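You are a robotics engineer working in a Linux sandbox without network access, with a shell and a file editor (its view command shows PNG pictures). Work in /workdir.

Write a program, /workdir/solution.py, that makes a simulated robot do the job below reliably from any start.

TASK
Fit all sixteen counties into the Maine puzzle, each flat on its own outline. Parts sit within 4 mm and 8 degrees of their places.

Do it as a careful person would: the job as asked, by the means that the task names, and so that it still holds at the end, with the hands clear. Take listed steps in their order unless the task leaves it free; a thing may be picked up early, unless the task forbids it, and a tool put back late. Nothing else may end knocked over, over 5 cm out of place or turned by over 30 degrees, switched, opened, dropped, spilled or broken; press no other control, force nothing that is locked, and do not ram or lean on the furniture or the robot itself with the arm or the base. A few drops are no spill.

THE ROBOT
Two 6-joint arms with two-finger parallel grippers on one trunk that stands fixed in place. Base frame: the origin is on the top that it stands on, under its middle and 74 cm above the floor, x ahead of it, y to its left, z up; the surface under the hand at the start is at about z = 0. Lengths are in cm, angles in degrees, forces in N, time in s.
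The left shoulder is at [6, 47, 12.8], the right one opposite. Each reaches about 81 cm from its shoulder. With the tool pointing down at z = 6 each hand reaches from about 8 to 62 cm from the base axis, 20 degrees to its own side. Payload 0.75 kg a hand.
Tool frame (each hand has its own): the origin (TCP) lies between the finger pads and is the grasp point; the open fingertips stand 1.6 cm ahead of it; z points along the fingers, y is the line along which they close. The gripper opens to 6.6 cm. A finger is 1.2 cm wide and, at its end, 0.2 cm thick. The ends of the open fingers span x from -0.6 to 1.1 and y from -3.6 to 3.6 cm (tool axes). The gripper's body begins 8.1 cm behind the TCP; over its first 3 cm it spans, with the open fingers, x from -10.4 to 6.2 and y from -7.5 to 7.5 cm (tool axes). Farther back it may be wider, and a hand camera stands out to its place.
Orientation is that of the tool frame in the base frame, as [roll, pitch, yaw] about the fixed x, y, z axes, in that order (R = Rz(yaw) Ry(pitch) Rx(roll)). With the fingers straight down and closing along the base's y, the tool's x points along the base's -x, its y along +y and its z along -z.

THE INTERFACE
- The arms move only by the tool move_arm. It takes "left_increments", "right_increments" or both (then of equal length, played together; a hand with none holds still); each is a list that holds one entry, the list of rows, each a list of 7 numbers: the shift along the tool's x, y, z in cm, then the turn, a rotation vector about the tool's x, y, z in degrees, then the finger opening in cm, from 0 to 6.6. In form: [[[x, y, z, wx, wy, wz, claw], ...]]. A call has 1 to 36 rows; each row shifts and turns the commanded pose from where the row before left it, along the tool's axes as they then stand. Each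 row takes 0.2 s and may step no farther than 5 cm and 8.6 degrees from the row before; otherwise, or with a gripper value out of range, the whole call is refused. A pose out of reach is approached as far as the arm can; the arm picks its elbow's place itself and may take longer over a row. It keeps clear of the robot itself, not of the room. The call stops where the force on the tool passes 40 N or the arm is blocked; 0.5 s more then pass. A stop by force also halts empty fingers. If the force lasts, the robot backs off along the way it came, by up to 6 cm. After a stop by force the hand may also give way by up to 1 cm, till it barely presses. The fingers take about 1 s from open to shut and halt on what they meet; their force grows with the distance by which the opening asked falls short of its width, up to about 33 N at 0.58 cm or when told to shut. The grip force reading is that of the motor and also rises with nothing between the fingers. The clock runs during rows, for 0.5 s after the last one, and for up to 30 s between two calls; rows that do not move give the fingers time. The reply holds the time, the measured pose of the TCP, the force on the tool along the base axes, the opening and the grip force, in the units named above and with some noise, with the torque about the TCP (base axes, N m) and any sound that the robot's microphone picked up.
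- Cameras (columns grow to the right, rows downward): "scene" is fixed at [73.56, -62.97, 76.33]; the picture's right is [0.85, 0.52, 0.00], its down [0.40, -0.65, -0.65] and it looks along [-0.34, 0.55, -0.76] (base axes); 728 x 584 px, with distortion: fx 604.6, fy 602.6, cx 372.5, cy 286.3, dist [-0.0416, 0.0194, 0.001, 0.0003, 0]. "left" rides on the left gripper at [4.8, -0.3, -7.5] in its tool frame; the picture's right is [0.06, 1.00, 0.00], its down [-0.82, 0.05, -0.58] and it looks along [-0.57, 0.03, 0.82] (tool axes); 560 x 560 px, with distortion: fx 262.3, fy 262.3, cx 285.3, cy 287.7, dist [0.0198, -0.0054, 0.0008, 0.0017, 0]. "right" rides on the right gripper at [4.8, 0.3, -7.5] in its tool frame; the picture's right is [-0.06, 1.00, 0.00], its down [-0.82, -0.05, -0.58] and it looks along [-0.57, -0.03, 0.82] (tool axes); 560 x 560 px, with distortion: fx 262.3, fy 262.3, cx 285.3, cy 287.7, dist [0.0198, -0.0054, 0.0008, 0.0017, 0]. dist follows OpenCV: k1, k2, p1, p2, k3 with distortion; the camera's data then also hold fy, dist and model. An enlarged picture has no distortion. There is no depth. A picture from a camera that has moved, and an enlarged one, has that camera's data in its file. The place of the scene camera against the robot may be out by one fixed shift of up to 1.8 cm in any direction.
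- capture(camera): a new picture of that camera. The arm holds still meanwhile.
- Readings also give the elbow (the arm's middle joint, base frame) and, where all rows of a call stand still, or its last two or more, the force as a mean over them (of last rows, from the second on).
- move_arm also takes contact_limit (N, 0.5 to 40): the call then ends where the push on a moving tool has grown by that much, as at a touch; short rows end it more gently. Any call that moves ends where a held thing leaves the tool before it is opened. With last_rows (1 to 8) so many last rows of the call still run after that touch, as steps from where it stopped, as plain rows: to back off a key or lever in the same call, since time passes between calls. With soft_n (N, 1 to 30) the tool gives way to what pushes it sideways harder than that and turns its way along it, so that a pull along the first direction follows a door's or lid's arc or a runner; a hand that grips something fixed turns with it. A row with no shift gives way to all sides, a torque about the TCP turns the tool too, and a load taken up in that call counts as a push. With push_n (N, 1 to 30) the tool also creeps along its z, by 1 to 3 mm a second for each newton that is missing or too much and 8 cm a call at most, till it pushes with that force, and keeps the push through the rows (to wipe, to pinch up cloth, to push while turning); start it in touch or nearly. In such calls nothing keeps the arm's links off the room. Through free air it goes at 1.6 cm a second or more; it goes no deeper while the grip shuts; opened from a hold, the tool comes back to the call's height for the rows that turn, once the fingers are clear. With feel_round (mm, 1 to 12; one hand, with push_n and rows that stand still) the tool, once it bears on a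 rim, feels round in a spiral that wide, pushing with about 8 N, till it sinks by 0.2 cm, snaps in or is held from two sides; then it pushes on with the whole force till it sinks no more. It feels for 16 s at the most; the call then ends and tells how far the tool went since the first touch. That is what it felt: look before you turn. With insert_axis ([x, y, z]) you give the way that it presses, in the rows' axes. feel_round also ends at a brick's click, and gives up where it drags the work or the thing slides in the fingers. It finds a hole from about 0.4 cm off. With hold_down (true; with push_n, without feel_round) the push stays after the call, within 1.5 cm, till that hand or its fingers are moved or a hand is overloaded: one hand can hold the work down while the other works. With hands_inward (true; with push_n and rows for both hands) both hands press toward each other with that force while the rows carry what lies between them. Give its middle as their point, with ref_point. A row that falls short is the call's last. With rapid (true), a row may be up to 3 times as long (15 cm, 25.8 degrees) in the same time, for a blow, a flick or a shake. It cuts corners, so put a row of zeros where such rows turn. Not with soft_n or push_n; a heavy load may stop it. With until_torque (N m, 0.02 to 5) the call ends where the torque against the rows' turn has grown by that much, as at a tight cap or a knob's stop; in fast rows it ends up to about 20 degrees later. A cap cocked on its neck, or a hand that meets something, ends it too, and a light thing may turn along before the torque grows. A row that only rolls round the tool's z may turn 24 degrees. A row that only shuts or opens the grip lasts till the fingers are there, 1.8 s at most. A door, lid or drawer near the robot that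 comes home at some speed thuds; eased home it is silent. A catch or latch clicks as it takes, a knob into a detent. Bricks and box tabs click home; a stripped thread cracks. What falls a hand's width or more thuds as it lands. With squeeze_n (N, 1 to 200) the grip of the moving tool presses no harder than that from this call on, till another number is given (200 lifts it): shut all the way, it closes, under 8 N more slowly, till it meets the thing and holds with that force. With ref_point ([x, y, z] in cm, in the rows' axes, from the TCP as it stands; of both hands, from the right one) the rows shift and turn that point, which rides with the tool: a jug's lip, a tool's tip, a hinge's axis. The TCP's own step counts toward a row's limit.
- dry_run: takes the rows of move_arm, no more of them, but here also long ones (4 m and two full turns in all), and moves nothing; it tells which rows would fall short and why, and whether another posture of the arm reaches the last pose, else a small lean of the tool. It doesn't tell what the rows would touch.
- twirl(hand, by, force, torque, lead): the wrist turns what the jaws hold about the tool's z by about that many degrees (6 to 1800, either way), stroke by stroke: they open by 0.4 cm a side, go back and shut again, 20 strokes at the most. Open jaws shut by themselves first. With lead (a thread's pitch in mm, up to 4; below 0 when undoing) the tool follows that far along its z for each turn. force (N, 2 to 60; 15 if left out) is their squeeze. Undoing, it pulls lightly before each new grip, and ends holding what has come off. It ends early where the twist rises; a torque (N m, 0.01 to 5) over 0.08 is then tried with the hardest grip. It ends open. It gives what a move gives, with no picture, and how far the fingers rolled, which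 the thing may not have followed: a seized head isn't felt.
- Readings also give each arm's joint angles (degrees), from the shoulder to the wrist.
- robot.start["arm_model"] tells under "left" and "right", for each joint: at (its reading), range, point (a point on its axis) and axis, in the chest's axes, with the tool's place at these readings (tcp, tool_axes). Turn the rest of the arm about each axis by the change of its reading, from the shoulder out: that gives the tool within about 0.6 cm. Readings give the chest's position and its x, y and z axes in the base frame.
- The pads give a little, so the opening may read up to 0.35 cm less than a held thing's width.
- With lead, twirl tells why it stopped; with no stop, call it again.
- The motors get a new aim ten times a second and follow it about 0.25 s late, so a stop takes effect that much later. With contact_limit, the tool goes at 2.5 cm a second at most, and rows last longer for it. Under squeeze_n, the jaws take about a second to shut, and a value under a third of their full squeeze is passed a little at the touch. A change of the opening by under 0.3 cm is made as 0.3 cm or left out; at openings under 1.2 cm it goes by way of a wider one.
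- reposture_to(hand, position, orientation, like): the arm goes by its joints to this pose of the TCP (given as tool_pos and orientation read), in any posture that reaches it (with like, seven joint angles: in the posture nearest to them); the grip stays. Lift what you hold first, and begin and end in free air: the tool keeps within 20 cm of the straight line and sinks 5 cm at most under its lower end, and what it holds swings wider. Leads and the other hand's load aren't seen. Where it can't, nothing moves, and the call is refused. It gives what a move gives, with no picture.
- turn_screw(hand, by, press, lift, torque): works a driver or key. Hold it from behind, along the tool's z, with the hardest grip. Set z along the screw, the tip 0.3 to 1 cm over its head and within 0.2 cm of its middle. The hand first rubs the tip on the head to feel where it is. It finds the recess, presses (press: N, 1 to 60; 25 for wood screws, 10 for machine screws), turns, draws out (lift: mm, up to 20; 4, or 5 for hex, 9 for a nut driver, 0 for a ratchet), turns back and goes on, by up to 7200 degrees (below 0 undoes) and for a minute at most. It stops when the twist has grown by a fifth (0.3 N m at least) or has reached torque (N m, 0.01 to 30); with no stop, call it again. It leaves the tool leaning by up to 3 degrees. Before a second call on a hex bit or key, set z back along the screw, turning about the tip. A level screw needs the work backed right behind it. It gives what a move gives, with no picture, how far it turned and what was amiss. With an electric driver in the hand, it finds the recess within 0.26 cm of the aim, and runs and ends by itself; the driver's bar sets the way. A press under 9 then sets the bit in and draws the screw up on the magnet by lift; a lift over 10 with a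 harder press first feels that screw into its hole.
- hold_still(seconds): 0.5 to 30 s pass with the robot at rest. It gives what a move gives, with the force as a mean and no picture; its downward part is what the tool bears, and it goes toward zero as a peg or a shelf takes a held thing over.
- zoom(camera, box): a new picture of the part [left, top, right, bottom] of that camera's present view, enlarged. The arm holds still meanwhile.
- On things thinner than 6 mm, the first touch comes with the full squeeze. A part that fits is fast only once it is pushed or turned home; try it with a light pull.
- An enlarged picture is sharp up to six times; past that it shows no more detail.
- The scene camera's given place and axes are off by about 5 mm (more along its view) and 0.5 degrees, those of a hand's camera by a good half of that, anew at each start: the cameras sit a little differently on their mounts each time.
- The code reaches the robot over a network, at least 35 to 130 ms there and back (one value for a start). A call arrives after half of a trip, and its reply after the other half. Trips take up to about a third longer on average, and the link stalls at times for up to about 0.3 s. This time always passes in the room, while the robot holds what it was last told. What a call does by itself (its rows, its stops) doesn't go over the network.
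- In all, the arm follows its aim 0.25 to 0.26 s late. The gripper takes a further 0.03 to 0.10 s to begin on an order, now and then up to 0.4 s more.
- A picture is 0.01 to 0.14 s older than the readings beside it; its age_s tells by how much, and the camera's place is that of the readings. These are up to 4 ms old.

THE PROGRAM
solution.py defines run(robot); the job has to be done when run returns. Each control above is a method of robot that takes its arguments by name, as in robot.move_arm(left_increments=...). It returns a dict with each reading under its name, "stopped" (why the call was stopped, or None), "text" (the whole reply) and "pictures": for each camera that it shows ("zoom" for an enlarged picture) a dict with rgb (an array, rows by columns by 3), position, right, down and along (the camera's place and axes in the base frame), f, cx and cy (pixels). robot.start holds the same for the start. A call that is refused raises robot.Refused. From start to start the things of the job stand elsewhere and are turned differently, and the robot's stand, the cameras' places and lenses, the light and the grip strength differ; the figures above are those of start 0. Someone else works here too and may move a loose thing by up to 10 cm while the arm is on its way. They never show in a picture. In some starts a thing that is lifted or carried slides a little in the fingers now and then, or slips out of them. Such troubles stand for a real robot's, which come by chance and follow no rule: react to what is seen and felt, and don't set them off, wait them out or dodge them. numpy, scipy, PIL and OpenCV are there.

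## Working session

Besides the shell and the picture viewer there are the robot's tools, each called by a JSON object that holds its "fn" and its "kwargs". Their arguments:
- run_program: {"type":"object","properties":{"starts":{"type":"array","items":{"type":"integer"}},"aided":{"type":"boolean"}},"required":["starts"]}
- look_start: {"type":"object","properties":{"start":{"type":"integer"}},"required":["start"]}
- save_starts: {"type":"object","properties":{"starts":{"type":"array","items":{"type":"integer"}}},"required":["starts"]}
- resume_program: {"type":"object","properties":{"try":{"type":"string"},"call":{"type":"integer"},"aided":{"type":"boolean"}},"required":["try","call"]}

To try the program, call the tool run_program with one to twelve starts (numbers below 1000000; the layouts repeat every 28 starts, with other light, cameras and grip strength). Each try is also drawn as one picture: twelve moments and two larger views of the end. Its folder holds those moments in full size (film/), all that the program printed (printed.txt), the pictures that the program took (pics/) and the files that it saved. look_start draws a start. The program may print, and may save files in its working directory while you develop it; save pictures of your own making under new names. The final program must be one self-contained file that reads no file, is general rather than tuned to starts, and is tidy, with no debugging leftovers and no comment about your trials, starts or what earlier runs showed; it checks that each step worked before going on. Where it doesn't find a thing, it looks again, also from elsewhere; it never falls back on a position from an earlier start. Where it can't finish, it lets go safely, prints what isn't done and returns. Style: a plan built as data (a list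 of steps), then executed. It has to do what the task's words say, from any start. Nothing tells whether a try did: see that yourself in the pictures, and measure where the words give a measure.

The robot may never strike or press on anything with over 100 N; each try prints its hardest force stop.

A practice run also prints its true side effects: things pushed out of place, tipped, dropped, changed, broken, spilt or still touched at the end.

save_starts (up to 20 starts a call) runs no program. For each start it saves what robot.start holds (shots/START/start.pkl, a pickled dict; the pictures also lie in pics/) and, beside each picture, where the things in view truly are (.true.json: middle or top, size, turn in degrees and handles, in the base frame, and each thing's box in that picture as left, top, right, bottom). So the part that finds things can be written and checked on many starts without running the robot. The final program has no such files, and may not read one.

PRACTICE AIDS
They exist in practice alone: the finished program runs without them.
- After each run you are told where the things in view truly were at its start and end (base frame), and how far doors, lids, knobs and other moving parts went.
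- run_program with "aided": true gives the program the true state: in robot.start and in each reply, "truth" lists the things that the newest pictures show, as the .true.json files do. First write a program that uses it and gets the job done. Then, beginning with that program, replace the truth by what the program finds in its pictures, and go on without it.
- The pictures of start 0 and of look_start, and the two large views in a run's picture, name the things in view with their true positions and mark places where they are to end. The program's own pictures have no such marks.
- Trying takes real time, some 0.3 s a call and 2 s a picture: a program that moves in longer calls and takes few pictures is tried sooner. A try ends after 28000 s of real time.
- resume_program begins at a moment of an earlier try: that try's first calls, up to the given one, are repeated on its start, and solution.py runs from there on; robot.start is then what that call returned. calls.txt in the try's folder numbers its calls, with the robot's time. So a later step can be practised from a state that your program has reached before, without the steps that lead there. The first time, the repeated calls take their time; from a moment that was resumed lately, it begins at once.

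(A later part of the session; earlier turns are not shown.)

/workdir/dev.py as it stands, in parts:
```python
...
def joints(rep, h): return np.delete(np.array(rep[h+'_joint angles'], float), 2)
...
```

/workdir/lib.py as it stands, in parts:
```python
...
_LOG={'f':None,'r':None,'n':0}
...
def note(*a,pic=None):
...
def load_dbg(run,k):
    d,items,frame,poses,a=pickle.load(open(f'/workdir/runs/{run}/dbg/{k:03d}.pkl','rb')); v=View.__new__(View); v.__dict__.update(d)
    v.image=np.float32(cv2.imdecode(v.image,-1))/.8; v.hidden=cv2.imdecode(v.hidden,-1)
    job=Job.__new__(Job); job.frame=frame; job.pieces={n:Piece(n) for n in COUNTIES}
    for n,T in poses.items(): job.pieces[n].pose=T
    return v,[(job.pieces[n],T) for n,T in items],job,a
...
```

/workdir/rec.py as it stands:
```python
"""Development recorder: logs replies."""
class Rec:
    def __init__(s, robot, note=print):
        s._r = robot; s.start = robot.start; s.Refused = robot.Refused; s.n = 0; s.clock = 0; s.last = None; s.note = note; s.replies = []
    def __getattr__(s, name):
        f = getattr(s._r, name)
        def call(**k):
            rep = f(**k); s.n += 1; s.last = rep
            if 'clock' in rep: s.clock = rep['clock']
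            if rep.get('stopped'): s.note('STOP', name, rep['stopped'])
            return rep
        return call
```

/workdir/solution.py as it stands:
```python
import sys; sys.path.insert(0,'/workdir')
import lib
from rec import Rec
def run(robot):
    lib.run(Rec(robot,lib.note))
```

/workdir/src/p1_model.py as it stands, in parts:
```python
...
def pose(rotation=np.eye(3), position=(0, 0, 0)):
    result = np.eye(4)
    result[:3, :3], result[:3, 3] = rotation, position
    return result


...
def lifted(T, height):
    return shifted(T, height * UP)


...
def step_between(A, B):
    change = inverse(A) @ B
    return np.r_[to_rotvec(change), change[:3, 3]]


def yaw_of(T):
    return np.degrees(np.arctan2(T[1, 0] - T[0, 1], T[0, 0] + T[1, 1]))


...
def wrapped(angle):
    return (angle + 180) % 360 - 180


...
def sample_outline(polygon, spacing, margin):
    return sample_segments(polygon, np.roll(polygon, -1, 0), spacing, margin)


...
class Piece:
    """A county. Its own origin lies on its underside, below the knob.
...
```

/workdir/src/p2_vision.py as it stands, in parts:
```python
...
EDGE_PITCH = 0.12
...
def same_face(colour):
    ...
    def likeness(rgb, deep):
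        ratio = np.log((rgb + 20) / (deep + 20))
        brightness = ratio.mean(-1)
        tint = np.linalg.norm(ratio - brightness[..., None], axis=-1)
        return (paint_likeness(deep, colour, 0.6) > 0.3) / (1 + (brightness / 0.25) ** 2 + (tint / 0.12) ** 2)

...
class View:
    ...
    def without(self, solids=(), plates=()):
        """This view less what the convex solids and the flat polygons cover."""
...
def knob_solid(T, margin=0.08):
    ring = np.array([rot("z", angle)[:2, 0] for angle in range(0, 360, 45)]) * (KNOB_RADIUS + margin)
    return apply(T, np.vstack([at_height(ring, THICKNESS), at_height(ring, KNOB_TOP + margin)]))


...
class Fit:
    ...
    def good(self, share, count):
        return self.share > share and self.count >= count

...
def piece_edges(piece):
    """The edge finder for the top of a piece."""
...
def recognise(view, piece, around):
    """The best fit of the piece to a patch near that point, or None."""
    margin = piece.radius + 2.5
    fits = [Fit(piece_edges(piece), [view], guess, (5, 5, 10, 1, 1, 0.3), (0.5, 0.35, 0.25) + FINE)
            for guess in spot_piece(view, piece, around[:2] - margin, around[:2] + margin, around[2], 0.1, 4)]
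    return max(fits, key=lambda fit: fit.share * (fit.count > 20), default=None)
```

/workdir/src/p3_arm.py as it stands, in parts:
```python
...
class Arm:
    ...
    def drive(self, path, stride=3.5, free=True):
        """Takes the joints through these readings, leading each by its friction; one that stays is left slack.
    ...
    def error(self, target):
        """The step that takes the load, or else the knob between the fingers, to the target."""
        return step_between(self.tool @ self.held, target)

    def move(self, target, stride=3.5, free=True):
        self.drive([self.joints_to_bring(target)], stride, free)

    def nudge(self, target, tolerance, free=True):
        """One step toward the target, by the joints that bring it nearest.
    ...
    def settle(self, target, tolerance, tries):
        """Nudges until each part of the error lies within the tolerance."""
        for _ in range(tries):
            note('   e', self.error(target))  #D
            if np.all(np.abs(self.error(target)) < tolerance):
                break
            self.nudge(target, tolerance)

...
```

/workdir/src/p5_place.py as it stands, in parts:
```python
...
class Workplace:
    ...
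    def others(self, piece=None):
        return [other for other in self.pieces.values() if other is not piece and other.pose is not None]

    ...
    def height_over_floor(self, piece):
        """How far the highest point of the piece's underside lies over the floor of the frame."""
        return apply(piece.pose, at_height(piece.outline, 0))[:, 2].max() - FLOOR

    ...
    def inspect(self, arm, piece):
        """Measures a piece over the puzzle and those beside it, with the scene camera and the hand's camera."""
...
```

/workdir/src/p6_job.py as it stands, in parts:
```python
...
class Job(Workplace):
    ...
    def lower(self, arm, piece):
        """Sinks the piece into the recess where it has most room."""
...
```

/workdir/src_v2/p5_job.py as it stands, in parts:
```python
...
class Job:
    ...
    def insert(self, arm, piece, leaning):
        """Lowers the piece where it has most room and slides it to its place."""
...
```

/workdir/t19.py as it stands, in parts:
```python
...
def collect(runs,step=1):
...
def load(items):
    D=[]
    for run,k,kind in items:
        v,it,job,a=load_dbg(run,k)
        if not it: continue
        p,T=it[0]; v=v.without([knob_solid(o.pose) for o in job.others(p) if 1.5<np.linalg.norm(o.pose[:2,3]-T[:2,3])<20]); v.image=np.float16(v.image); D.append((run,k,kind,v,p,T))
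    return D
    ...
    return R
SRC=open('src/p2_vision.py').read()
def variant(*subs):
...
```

```bash
cd /workdir && python - <<'EOF'
def sub(path, old, new, count=1):
    s=open(path).read()
    assert s.count(old)>=1, (path, old)
    open(path,'w').write(s.replace(old,new,count))
sub('src/p2_vision.py','''        ratio = np.log((rgb + 20) / (deep + 20))
''','''        glare = 20 + 0.3 * deep.max(-1, keepdims=True)
        ratio = np.log((rgb + glare) / (deep + glare))
''')
EOF
cat > t20.py <<'EOF'
from t19 import *
D=load([c for c in collect([sys.argv[1]]) if c[2].startswith('identify')]); out=[]; true=[]
for run,k,kind,v,p,T in D:
    v=copy.copy(v); v.image=np.float32(v.image)
    for n in COUNTIES:
        o=Piece(n)
        if o.colour==p.colour or {o.colour,p.colour} in ({'pink','red'},{'green','teal'},{'orange','red'},{'orange','yellow'}):
            f=recognise(v,o,T[:3,3])
            if n==p.name: true.append((round(f.share,2) if f else 0,k))
            elif f and f.share>.55: out.append((round(f.share,2),round(f.count/len(sample_outline(o.outline,EDGE_PITCH,.1)[0]),2),n[:4],p.name[:4],k,kind[8:]))
print(sorted(true)[:5]); print(sorted(out)[::-1][:14])
EOF
export OMP_NUM_THREADS=1; time (python t20.py 021_start7 > /tmp/a.txt 2>&1 & python t20.py 021_start12 > /tmp/b.txt 2>&1; wait); cat /tmp/a.txt /tmp/b.txt;  sed -n '/===== Kennebec/,/STEP fit Franklin/p' runs/021_start7/log.txt | cut -c1-150
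```

```text
[(0.87, 5), (0.9, 121), (0.9, 143), (0.97, 34), (0.98, 8)]
[(1.0, 0.87, 'Linc', 'York', 14, 'S'), (0.99, 0.87, 'York', 'Linc', 16, 'S'), (0.98, 0.85, 'Linc', 'York', 42, 'S'), (0.98, 0.85, 'Linc', 'York', 38, 'S'), (0.96, 0.84, 'Linc', 'York', 46, 'S'), (0.63, 0.55, 'Saga', 'Oxfo', 6, 'S'), (0.62, 0.55, 'Kenn', 'York', 42, 'S'), (0.62, 0.5, 'Linc', 'Andr', 15, 'S'), (0.61, 0.54, 'Kenn', 'York', 46, 'S'), (0.61, 0.54, 'Kenn', 'York', 38, 'S'), (0.61, 0.54, 'Kenn', 'Peno', 4, 'S'), (0.6, 0.53, 'Kenn', 'York', 14, 'S'), (0.59, 0.49, 'Andr', 'Wash', 5, 'S'), (0.59, 0.49, 'Andr', 'Linc', 16, 'S')]
[(0.94, 6), (0.98, 4), (0.98, 7), (0.98, 8), (0.99, 1)]
[(1.0, 0.47, 'Aroo', 'Cumb', 13, 'S'), (0.69, 0.6, 'Linc', 'Andr', 15, 'S'), (0.59, 0.51, 'Knox', 'Fran', 7, 'S'), (0.58, 0.51, 'York', 'Peno', 4, 'S'), (0.58, 0.5, 'Linc', 'Wash', 5, 'S'), (0.58, 0.48, 'Saga', 'Oxfo', 6, 'S'), (0.56, 0.46, 'Saga', 'Oxfo', 32, '')]
[667] ===== Kennebec right lean 20 cost 1.7 False 
[669] identify Kennebec right (96, 1.0, array([-36.81, -12.9 ,   0.65, -33.77,   6.04]))  <223>
[670]    e [-0.17 -0.12 0.27 0.08 -0.16 0.02] 
[671] resight Kennebec 78 0.86 [ 1.  -1.34 -0.29 -0.01 -0.  -0.06]  <224>
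[672]    e [ 0.4 -0.05 -0.22 -0.04 0.01 -0.07] 
[672] at grasp [ 0.4 -0.05 -0.22 -0.04 0.01 -0.07] 
[673] width 0.94 
[675] resight Kennebec 38 0.88 [ 0.3 -0.36 -1.76 0.03 0.  -0.12]  <225>
[676] track 162 0.99 [ 0.01 -0.01 -0. ] 
[677]    e [ 0.14 0.38 0.35 -0.03 0.14 -0.04] 
[678] frame 47 0.9 [-0.01 -0.03 -0.02] 
[679] camera 634 0.9 [ 0.16 0.23 0.07 -0.05 0.03 0.07] elbow 47 
[679] piece 2 80 0.75 vs goal [-2.96 -2.32 0.77 -0.07 -0.11 1.51] change [-2.58 -2.13 1.13 -0.03 -0.03 0.38]  <226>
[679]  <227>
[679] way in [-0.1  0.05] 0.15 
[679]    e [ 2.96 2.32 -0.77 -0.05 0.19 -0.55] 
[680]    e [ 1.58 1.52 -0.17 0.21 -0.19 0.53] 
[681]    e [ 1.9  2.05 -0.02 -0.05 -0.01 -0.16] 
[682]    e [ 2.25 1.82 -0.19 0.02 0.11 0.05] 
[683]    e [ 1.55 1.73 -0.06 0.08 -0.16 0.25] 
[684]    e [ 2.06 2.16 -0.14 -0.06 0.  -0.07] 
[685]    e [ 2.02 2.  -0.17 0.03 -0.06 -0.13] 
[685] hover [ 2.02 2.  -0.17 0.03 -0.06 -0.13] 
[686] lowered [ 0.02 0.02 -0.11 0.1  0.11 -0.12] 
[686] lowered [ 0.02 0.02 -0.11 0.1  0.11 -0.12] 
[686] lowered [ 0.02 0.02 -0.11 0.1  0.11 -0.12] 
[687] frame 53 0.82 [ 0.  -0.03 -0. ] 
[687]       flat Somerset 27 0.96 [-0.11 -0.01 0.06] [-0.6  0.  0.03] 
[688] camera 608 0.89 [ 0.07 0.23 0.11 -0.03 0.04 0.07] elbow 39 
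[688] piece 2 66 0.73 vs goal [-1.84 -2.46 -0.69 -0.19 -0.04 0.19] change [-1.68 -2.65 -0.78 0.04 -0.02 0.03]  <228>
[688]  <229>
[688]    e [ 1.84 2.46 0.69 0.19 0.05 -0.1 ] 
[689]    e [ 1.92 2.87 -0.23 -0.14 0.13 -0.46] 
[690]    e [ 1.73 2.63 -0.06 -0.02 0.1 -0.04] 
[691]    e [ 0.94 2.43 -0.37 0.02 -0.22 -0.2 ] 
[692]    e [ 1.47 2.45 -0.35 -0.03 0.09 -0. ] 
[694] frame 55 0.87 [-0.03 -0.02 -0.01] 
[695] camera 613 0.9 [ 0.  0.23 0.04 -0.04 0.02 0.07] elbow 36 
[695] piece 2 66 0.72 vs goal [-0.85 -1.96 -0.89 0.11 -0.06 0.49] change [ 0.73 0.52 -1.14 0.01 0.02 0.06]  <230>
[695]  <231>
[695]    e [ 0.85 1.96 0.89 -0.13 0.06 -0.38] 
[696]    e [ 0.68 1.53 -0.25 -0.12 0.08 -0. ] 
[697]    e [ 0.41 1.28 -0.11 0.  -0.02 -0.2 ] 
[698]    e [ 0.74 1.65 -0.19 -0.11 0.16 -0. ] 
[699]    e [ 0.27 1.13 -0.07 0.11 -0.03 -0.07] 
[701] frame 54 0.84 [-0.02 -0.02 -0.01] 
[701]       flat Androscoggin 28 0.64 [0.16 0.02 0.01] [-1.43 0.03 0.15] 
[702] camera 612 0.89 [ 0.02 0.24 -0.  -0.03 0.01 0.08] elbow 36 
[702] piece 2 59 0.66 vs goal [ 0.44 -1.14 -0.69 0.11 -0.09 0.15] change [ 1.04 0.51 -0.86 0.  -0.01 0. ]  <232>
[702]  <233>
[705] frame 53 0.82 [-0.02 -0.01 -0.01] 
[706] camera 710 0.88 [-0.03 0.34 0.12 -0.09 0.01 0.05] elbow 31 
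[706] piece 2 112 0.85 vs goal [-1.08 0.01 -0.56 0.08 -0.05 0.02] change [-1.52 1.14 0.14 -0.03 0.04 -0.14]  <234>
[706]  <235>
[706] STEP fit Kennebec True 885 
[706] ===== Franklin right lean 10 cost 0.9 False 
[709] identify Franklin right (98, 1.0, array([-40.35,  -3.11,   0.69, -26.06,   0.1 ]))  <236>
[710]    e [ 0.39 0.18 0.39 0.11 0.12 -0.22] 
[711] resight Franklin 92 1.0 [ 0.19 -0.03 0.05 -0.01 0.02 -0.02]  <237>
[712]    e [ 0.11 0.14 0.01 0.04 -0.14 0.02] 
[713]    e [ 0.53 -0.15 0.21 0.13 0.01 0.06] 
[713] at grasp [ 0.53 -0.15 0.21 0.13 0.01 0.06] 
[714] width 0.94 
[716] resight Franklin 56 0.86 [ 0.43 0.53 -0.32 -0.01 0.01 0.01]  <238>
[717] track 161 1.0 [-0.01 0.01 -0. ] 
[718]    e [-0.04 0.12 0.36 0.16 0.33 -0.04] 
[719]    e [-0.11 -0.15 -0.05 -0.01 -0.02 0.06] 
[720] frame 29 0.97 [ 0.02 -0.04 -0. ] 
[720]       flat Aroostook 109 1.0 [0.42 0.03 0.04] [0.32 0.05 0.09] 
[720]       flat Somerset 124 1.0 [ 0.  -0.08 -0.01] [-0.15 -0.07 0.04] 
[721] camera 999 0.92 [ 0.04 -0.15 -0.11 0.03 -0.01 0.07] elbow 59 
[721] piece 2 137 0.95 vs goal [-1.15 2.41 0.26 0.08 0.1  1.04] change [-1.41 2.36 0.17 -0.  0.  0.02]  <239>
[721]  <240>
[721] way in [0.02 0.02] 0.1 
[721]    e [ 1.15 -2.41 -0.26 -0.05 -0.08 -0.09] 
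[722]    e [ 1.52 -2.55 -0.15 0.01 0.08 -0.05] 
[723]    e [ 0.94 -2.8 -0.15 0.12 -0.15 -0.01] 
[724]    e [ 1.47 -2.16 0.41 -0.12 0.1 -0.1 ] 
[725]    e [ 1.32 -2.26 -0.19 -0.1  0.01 -0.06] 
[726]    e [ 1.27 -2.32 -0.14 -0.08 -0.01 -0.06] 
[727]    e [ 1.06 -2.95 -0.05 0.19 -0.1 -0.02] 
[728]    e [ 1.6 -2.28 0.13 -0.08 0.14 -0.06] 
[729]    e [ 1.07 -2.39 0.13 -0.03 -0.07 -0.05] 
[730]    e [ 1.12 -2.62 -0.13 0.04 -0.07 -0.12] 
[731] hover [ 1.35 -2.52 0.03 0.01 0.04 -0.14] 
[732] lowered [ 0.35 0.62 0.27 -0.26 0.08 -0.62] 
[733] lowered [ 0.31 -0.28 0.03 0.09 0.07 -0.17] 
[734] lowered [ 0.09 -0.34 0.08 0.09 0.02 0.07] 
[735] frame 22 0.79 [ 0.05 -0.04 0. ] 
[736] camera 931 0.93 [ 0.11 -0.13 -0.1  0.01 0.01 0.02] elbow 61 
[736] piece 2 125 1.0 vs goal [ 0.09 -1.89 0.24 -0.03 0.02 0.06] change [ 0.07 -2.07 0.29 0.02 -0.  0.06]  <241>
[736]  <242>
[739] frame 27 0.79 [-0.01 -0.03 -0. ] 
[740] camera 1278 0.94 [ 0.03 -0.11 -0.05 0.02 -0.01 0.05] elbow 58 
[740] piece 2 172 1.0 vs goal [-0.38 0.53 0.43 -0.06 -0.01 -0.02] change [-0.46 2.42 0.19 -0.03 -0.03 -0.08]  <243>
[740]  <244>
[740] STEP fit Franklin True 926 
real	0m21.273s
user	0m31.563s
sys	0m0.319s
```

```bash
cd /workdir && ls -l --time-style=full-iso runs/021_start7/dbg | sed -n '2p;$p'; ls -l --time-style=full-iso runs/021_start7 | cut -c30-; du -sh runs; df -h . | tail -1; head -5 runs/021_start7/calls.txt | cut -c1-200; awk '{print $2}' runs/021_start7/calls.txt | sort | uniq -c | sort -rn | head -5
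cat > t21.py <<'EOF'
from lib import *
import sys,re
for run in sys.argv[1:]:
    L=open(f'runs/{run}/log.txt').read().splitlines(); R=[]
    for i,l in enumerate(L):
        m=re.match(r'\[\d+\] piece 2 .*<(\d+)>',l)
        if not m or not re.match(r'\[\d+\]\s+<',L[i+1]): continue
        k=int(m[1]); vs=[]
        for j in (k,k+1):
            v,it,job,a=load_dbg(run,j); p,T=it[0]
            vs.append(v.without([knob_solid(o.pose) for o in job.others(p) if np.linalg.norm(o.pose[:2,3]-T[:2,3])<20]))
        f=Fit(piece_edges(p),vs,p.pose,(2,2,3,.2,.2,.2),(.3,)+FINE); c=step_between(p.pose,f.pose); R.append(np.r_[f.share,c,step_between(p.pose,T)])
        if f.share<.8 or abs(c[5])>.2 or np.abs(c[:2]).max()>2.5: print(k,p.name,f.count,round(f.share,2),c.round(2),'old',step_between(p.pose,T).round(2))
    R=np.array(R); print(run,R[:,0].mean(),np.sqrt((R[:,1:]**2).mean(0)))
EOF
python t21.py 021_start7 021_start12
```

```text
-rw-r--r-- 1 agent agent 105558 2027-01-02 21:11:36.061082326 +0000 001.jpg
-rw-r--r-- 1 agent agent 585743 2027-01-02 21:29:34.714687758 +0000 244.pkl

827 1970-01-01 00:00:00.000000000 +0000 calls.txt
288 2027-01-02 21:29:34.714687758 +0000 dbg
096 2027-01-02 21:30:37.224523657 +0000 film
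725 1970-01-01 00:00:00.000000000 +0000 film.png
131 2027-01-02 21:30:11.772522584 +0000 log.txt
480 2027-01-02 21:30:10.481463661 +0000 pics
104 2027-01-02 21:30:11.772522584 +0000 printed.txt
122 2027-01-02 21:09:43.650626013 +0000 solution.py
2.7G	runs
/dev/vda        252G  5.6G   76G   7% /
1 1.7 s reposture_to
2 3.8 s reposture_to
3 3.9 s zoom
4 5.3 s zoom
5 5.5 s zoom
      2 934.5
      2 934.0
      2 933.5
      2 933.0
      2 932.4
54 York 78 0.74 [-1.09  0.91 -0.07  0.03 -0.04  0.25] old [-0.22  1.84 -0.51  0.03 -0.02  0.28]
60 York 82 0.79 [-0.1  -0.3  -0.07  0.02  0.06  0.02] old [ 0.04 -0.15 -0.16  0.02  0.06  0.03]
170 Knox 51 0.73 [-0.39 -0.29  1.42 -0.06 -0.01 -0.04] old [-0.   -0.43  1.04 -0.04 -0.01 -0.03]
187 Lincoln 42 0.66 [-0.2   0.92 -0.24  0.02  0.04  0.01] old [-0.67  2.38  0.85  0.    0.03  0.02]
208 Sagadahoc 124 0.99 [-1.76  0.01  0.49  0.04 -0.03 -0.2 ] old [-1.77 -0.05  0.5   0.04 -0.02 -0.2 ]
213 Androscoggin 70 0.84 [-2.83 -0.31 -1.47  0.13 -0.09  0.34] old [-2.1  -0.01 -0.74  0.1  -0.08  0.38]
215 Androscoggin 79 0.95 [-0.65 -2.54 -0.67  0.06 -0.03 -0.02] old [-1.06 -1.71 -0.94  0.05 -0.03 -0.  ]
226 Kennebec 102 0.96 [-3.46 -2.63  0.46 -0.   -0.05  0.34] old [-2.58 -2.13  1.13 -0.03 -0.03  0.38]
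021_start7 0.9274043043088439 [1.027 1.07  0.566 0.033 0.038 0.092 0.962 1.106 0.56  0.032 0.036 0.097]
26 York 93 0.95 [ 2.92  0.84 -0.44  0.02  0.06  0.01] old [-1.49  0.6   1.16 -0.    0.05 -0.04]
28 York 89 0.92 [ 4.6   0.36 -2.13  0.06  0.06  0.03] old [-0.72  0.19  0.63  0.04  0.01 -0.01]
30 York 120 0.99 [ 5.73 -0.39 -2.59  0.02  0.03  0.06] old [ 3.85 -1.56 -3.19  0.01  0.04  0.06]
35 Oxford 170 0.95 [-0.14 -2.99  0.25  0.02  0.01 -0.02] old [-0.12 -3.05  0.26  0.02  0.01 -0.02]
83 Hancock 131 0.91 [-0.03  1.75 -0.   -0.04 -0.16  0.25] old [-0.15  1.85 -0.19 -0.08  0.    0.12]
135 Waldo 70 0.62 [-0.1   1.52  0.29  0.05 -0.   -0.11] old [ 0.22  1.93  0.23  0.05 -0.   -0.11]
146 Knox 55 0.73 [-0.61 -0.7   2.91 -0.03  0.04 -0.04] old [ 0.64 -0.44 -0.22  0.03  0.04  0.04]
152 Knox 119 1.02 [-0.25  2.95 -0.28 -0.01  0.08 -0.09] old [-0.26  2.91 -0.28 -0.01  0.08 -0.09]
157 Lincoln 65 0.76 [ 0.62 -0.07  0.04 -0.06 -0.19 -0.16] old [-0.03 -1.25 -0.02 -0.04 -0.15 -0.11]
161 Lincoln 80 0.93 [ 0.85  2.74 -1.52 -0.09  0.    0.03] old [-0.34  1.38 -1.46 -0.07  0.01  0.05]
170 Sagadahoc 62 0.71 [-0.49 -2.89  1.59  0.18 -0.08  0.15] old [-0.43 -2.03  1.5   0.17 -0.08  0.16]
176 Sagadahoc 123 0.98 [-0.35  2.57 -0.03 -0.11  0.03 -0.17] old [-0.39  2.52  0.1  -0.11  0.03 -0.17]
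021_start12 0.9470684747341179 [1.144 1.058 0.707 0.04  0.054 0.07  0.804 1.048 0.632 0.039 0.039 0.059]
```

```bash
cd /workdir && cat > ed.py <<'EOF'
def sub(path, old, new, count=1):
    path='/workdir/src/'+[f for f in __import__('os').listdir('/workdir/src') if f.startswith(path)][0]
    s=open(path).read()
    assert s.count(old)>=1, (path, old)
    open(path,'w').write(s.replace(old,new,count))
EOF
python - <<'EOF'
from ed import sub
sub('p1','self.pose, self.found, self.seated, self.slid = None, False, False, False','self.pose, self.found, self.seated = None, False, False')
sub('p2','''def spot_piece(view, piece, low, high, z, pitch, count):
    """The likeliest poses of the piece in that rectangle at height z, by the shape of the patches of its colour."""''',
'''def spot_piece(view, piece, low, high, z, pitch, count, turned=180):
    """The likeliest poses of the piece in that rectangle at height z, by the shape of the patches of its colour.

    They lie apart, or are turned against each other by more than turned.
    """''')
sub('p2','abs(wrapped(yaw_of(T) - yaw_of(other))) > 25','abs(wrapped(yaw_of(T) - yaw_of(other))) > turned')
sub('p2','around[2], 0.1, 4)]','around[2], 0.1, 4, 25)]')
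sub('p5','fit.good(0.68, least)','fit.good(0.74, least)')
sub('p5','np.linalg.norm(error[3:5]) < 0.31','np.linalg.norm(error[3:5]) < 0.3')
sub('p3','''        """Nudges until each part of the error lies within the tolerance."""
        for _ in range(tries):
            note('   e', self.error(target))  #D
            if np.all(np.abs(self.error(target)) < tolerance):
                break
''','''        """Nudges until the error lies within the tolerance. A tilt takes all joints, so it is put right first."""
        if np.any(np.abs(self.error(target)[:2]) > tolerance[:2]):
            self.move(target, 0.5)
        for _ in range(tries):
            note('   e', self.error(target))  #D
            if np.all(np.abs(self.error(target)[2:]) < tolerance[2:]):
                break
''')
sub('p6','''            arm.move(self.frame @ lifted(entry, HOVER), 0.3, free=False)
            for _ in range(3):
                sunk = self.frame @ lifted(entry, HOVER)
                for _ in range(3):
                    note('lowered', arm.error(sunk))  #D
                    if arm.error(sunk)[5] < -0.15:
                        arm.nudge(sunk, tolerance, free=False)
                self.inspect(arm, piece)
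                if self.height_over_floor(piece) < 0.45:
                    return
                arm.nudge(sunk, tolerance, free=False)
''','''            for _ in range(3):
                sunk = self.frame @ lifted(entry, HOVER)
                for _ in range(4):
                    arm.nudge(sunk, tolerance, free=False)
                    note('lowered', arm.error(sunk))  #D
                    if arm.error(sunk)[5] > -0.15:
                        break
                self.inspect(arm, piece)
                if self.height_over_floor(piece) < 0.45:
                    return
''')
sub('p6','''np.linalg.norm(error[3:5]) < 0.8 and abs(error[2]) < 8''','''np.linalg.norm(error[3:5]) < 0.55 and abs(error[2]) < 6''')
sub('p6','''            self.inspect(arm, piece) if nearly_there and not piece.slid else self.lower(arm, piece)
            piece.slid = nearly_there and not piece.slid
''','''            if nearly_there:
                self.inspect(arm, piece)
            else:
                self.lower(arm, piece)
''')
sub('p6','''        for _ in range(2):
            target = self.frame @ lifted(piece.goal, HOVER)
            if np.all(np.abs(arm.error(target)) < 1.5 * tolerance):
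                break
            arm.settle(target, tolerance, 5)
            self.inspect(arm, piece)
''','''        for _ in range(2):
            target = self.frame @ lifted(piece.goal, HOVER)
            if np.all(np.abs(arm.error(target)) < 1.6 * tolerance):
                break
            arm.settle(target, tolerance, 6, level=False)
            self.inspect(arm, piece)
''')
sub('p3','''    def settle(self, target, tolerance, tries):''','''    def settle(self, target, tolerance, tries, level=True):''')
sub('p3','''        if np.any(np.abs(self.error(target)[:2]) > tolerance[:2]):''','''        if level and np.any(np.abs(self.error(target)[:2]) > tolerance[:2]):''')
sub('p6','''            if np.all(np.abs(arm.error(target)) < 1.6 * tolerance):''','''            if np.all(np.abs(arm.error(target)[2:]) < 1.6 * tolerance[2:]):''')
sub('p6','''  #D
        return True


FITTING''','''  #D
        if all(map(self.lies_in_recess, self.pieces.values())):
            for piece in self.pieces.values():
                piece.goal = piece.home
        return True


FITTING''')
EOF
cat > dev_solution.py <<'EOF'
import sys,pickle; sys.path.insert(0,'/workdir')
import numpy as np, lib
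from rec import Rec
def run(robot):
    r=Rec(robot,lib.note); D=[]; drive=lib.Arm.drive
    def logged(s,path,stride=3.5,free=True):
        before=(r.n,s.hand,s.joints.copy(),s.aim.copy(),s.bias.copy(),np.array(path),stride,free,bool(s.load))
        drive(s,path,stride,free); D.append(before+(s.aim.copy(),s.joints.copy(),s.bias.copy(),s.usual_bias.copy()))
    lib.Arm.drive=logged
    try: lib.run(r)
    finally:
        pickle.dump((D,{h:(a.sightings,a.errors,a.base,a.mount) for h,a in lib._LOG['job'].arms.items()}),open('drives.pkl','wb'))
        lib.Arm.drive=drive
EOF
cp dev_solution.py solution.py; python -c "import lib"; rm -rf runs/0[01]*/pics
```

```text
(no output)
```

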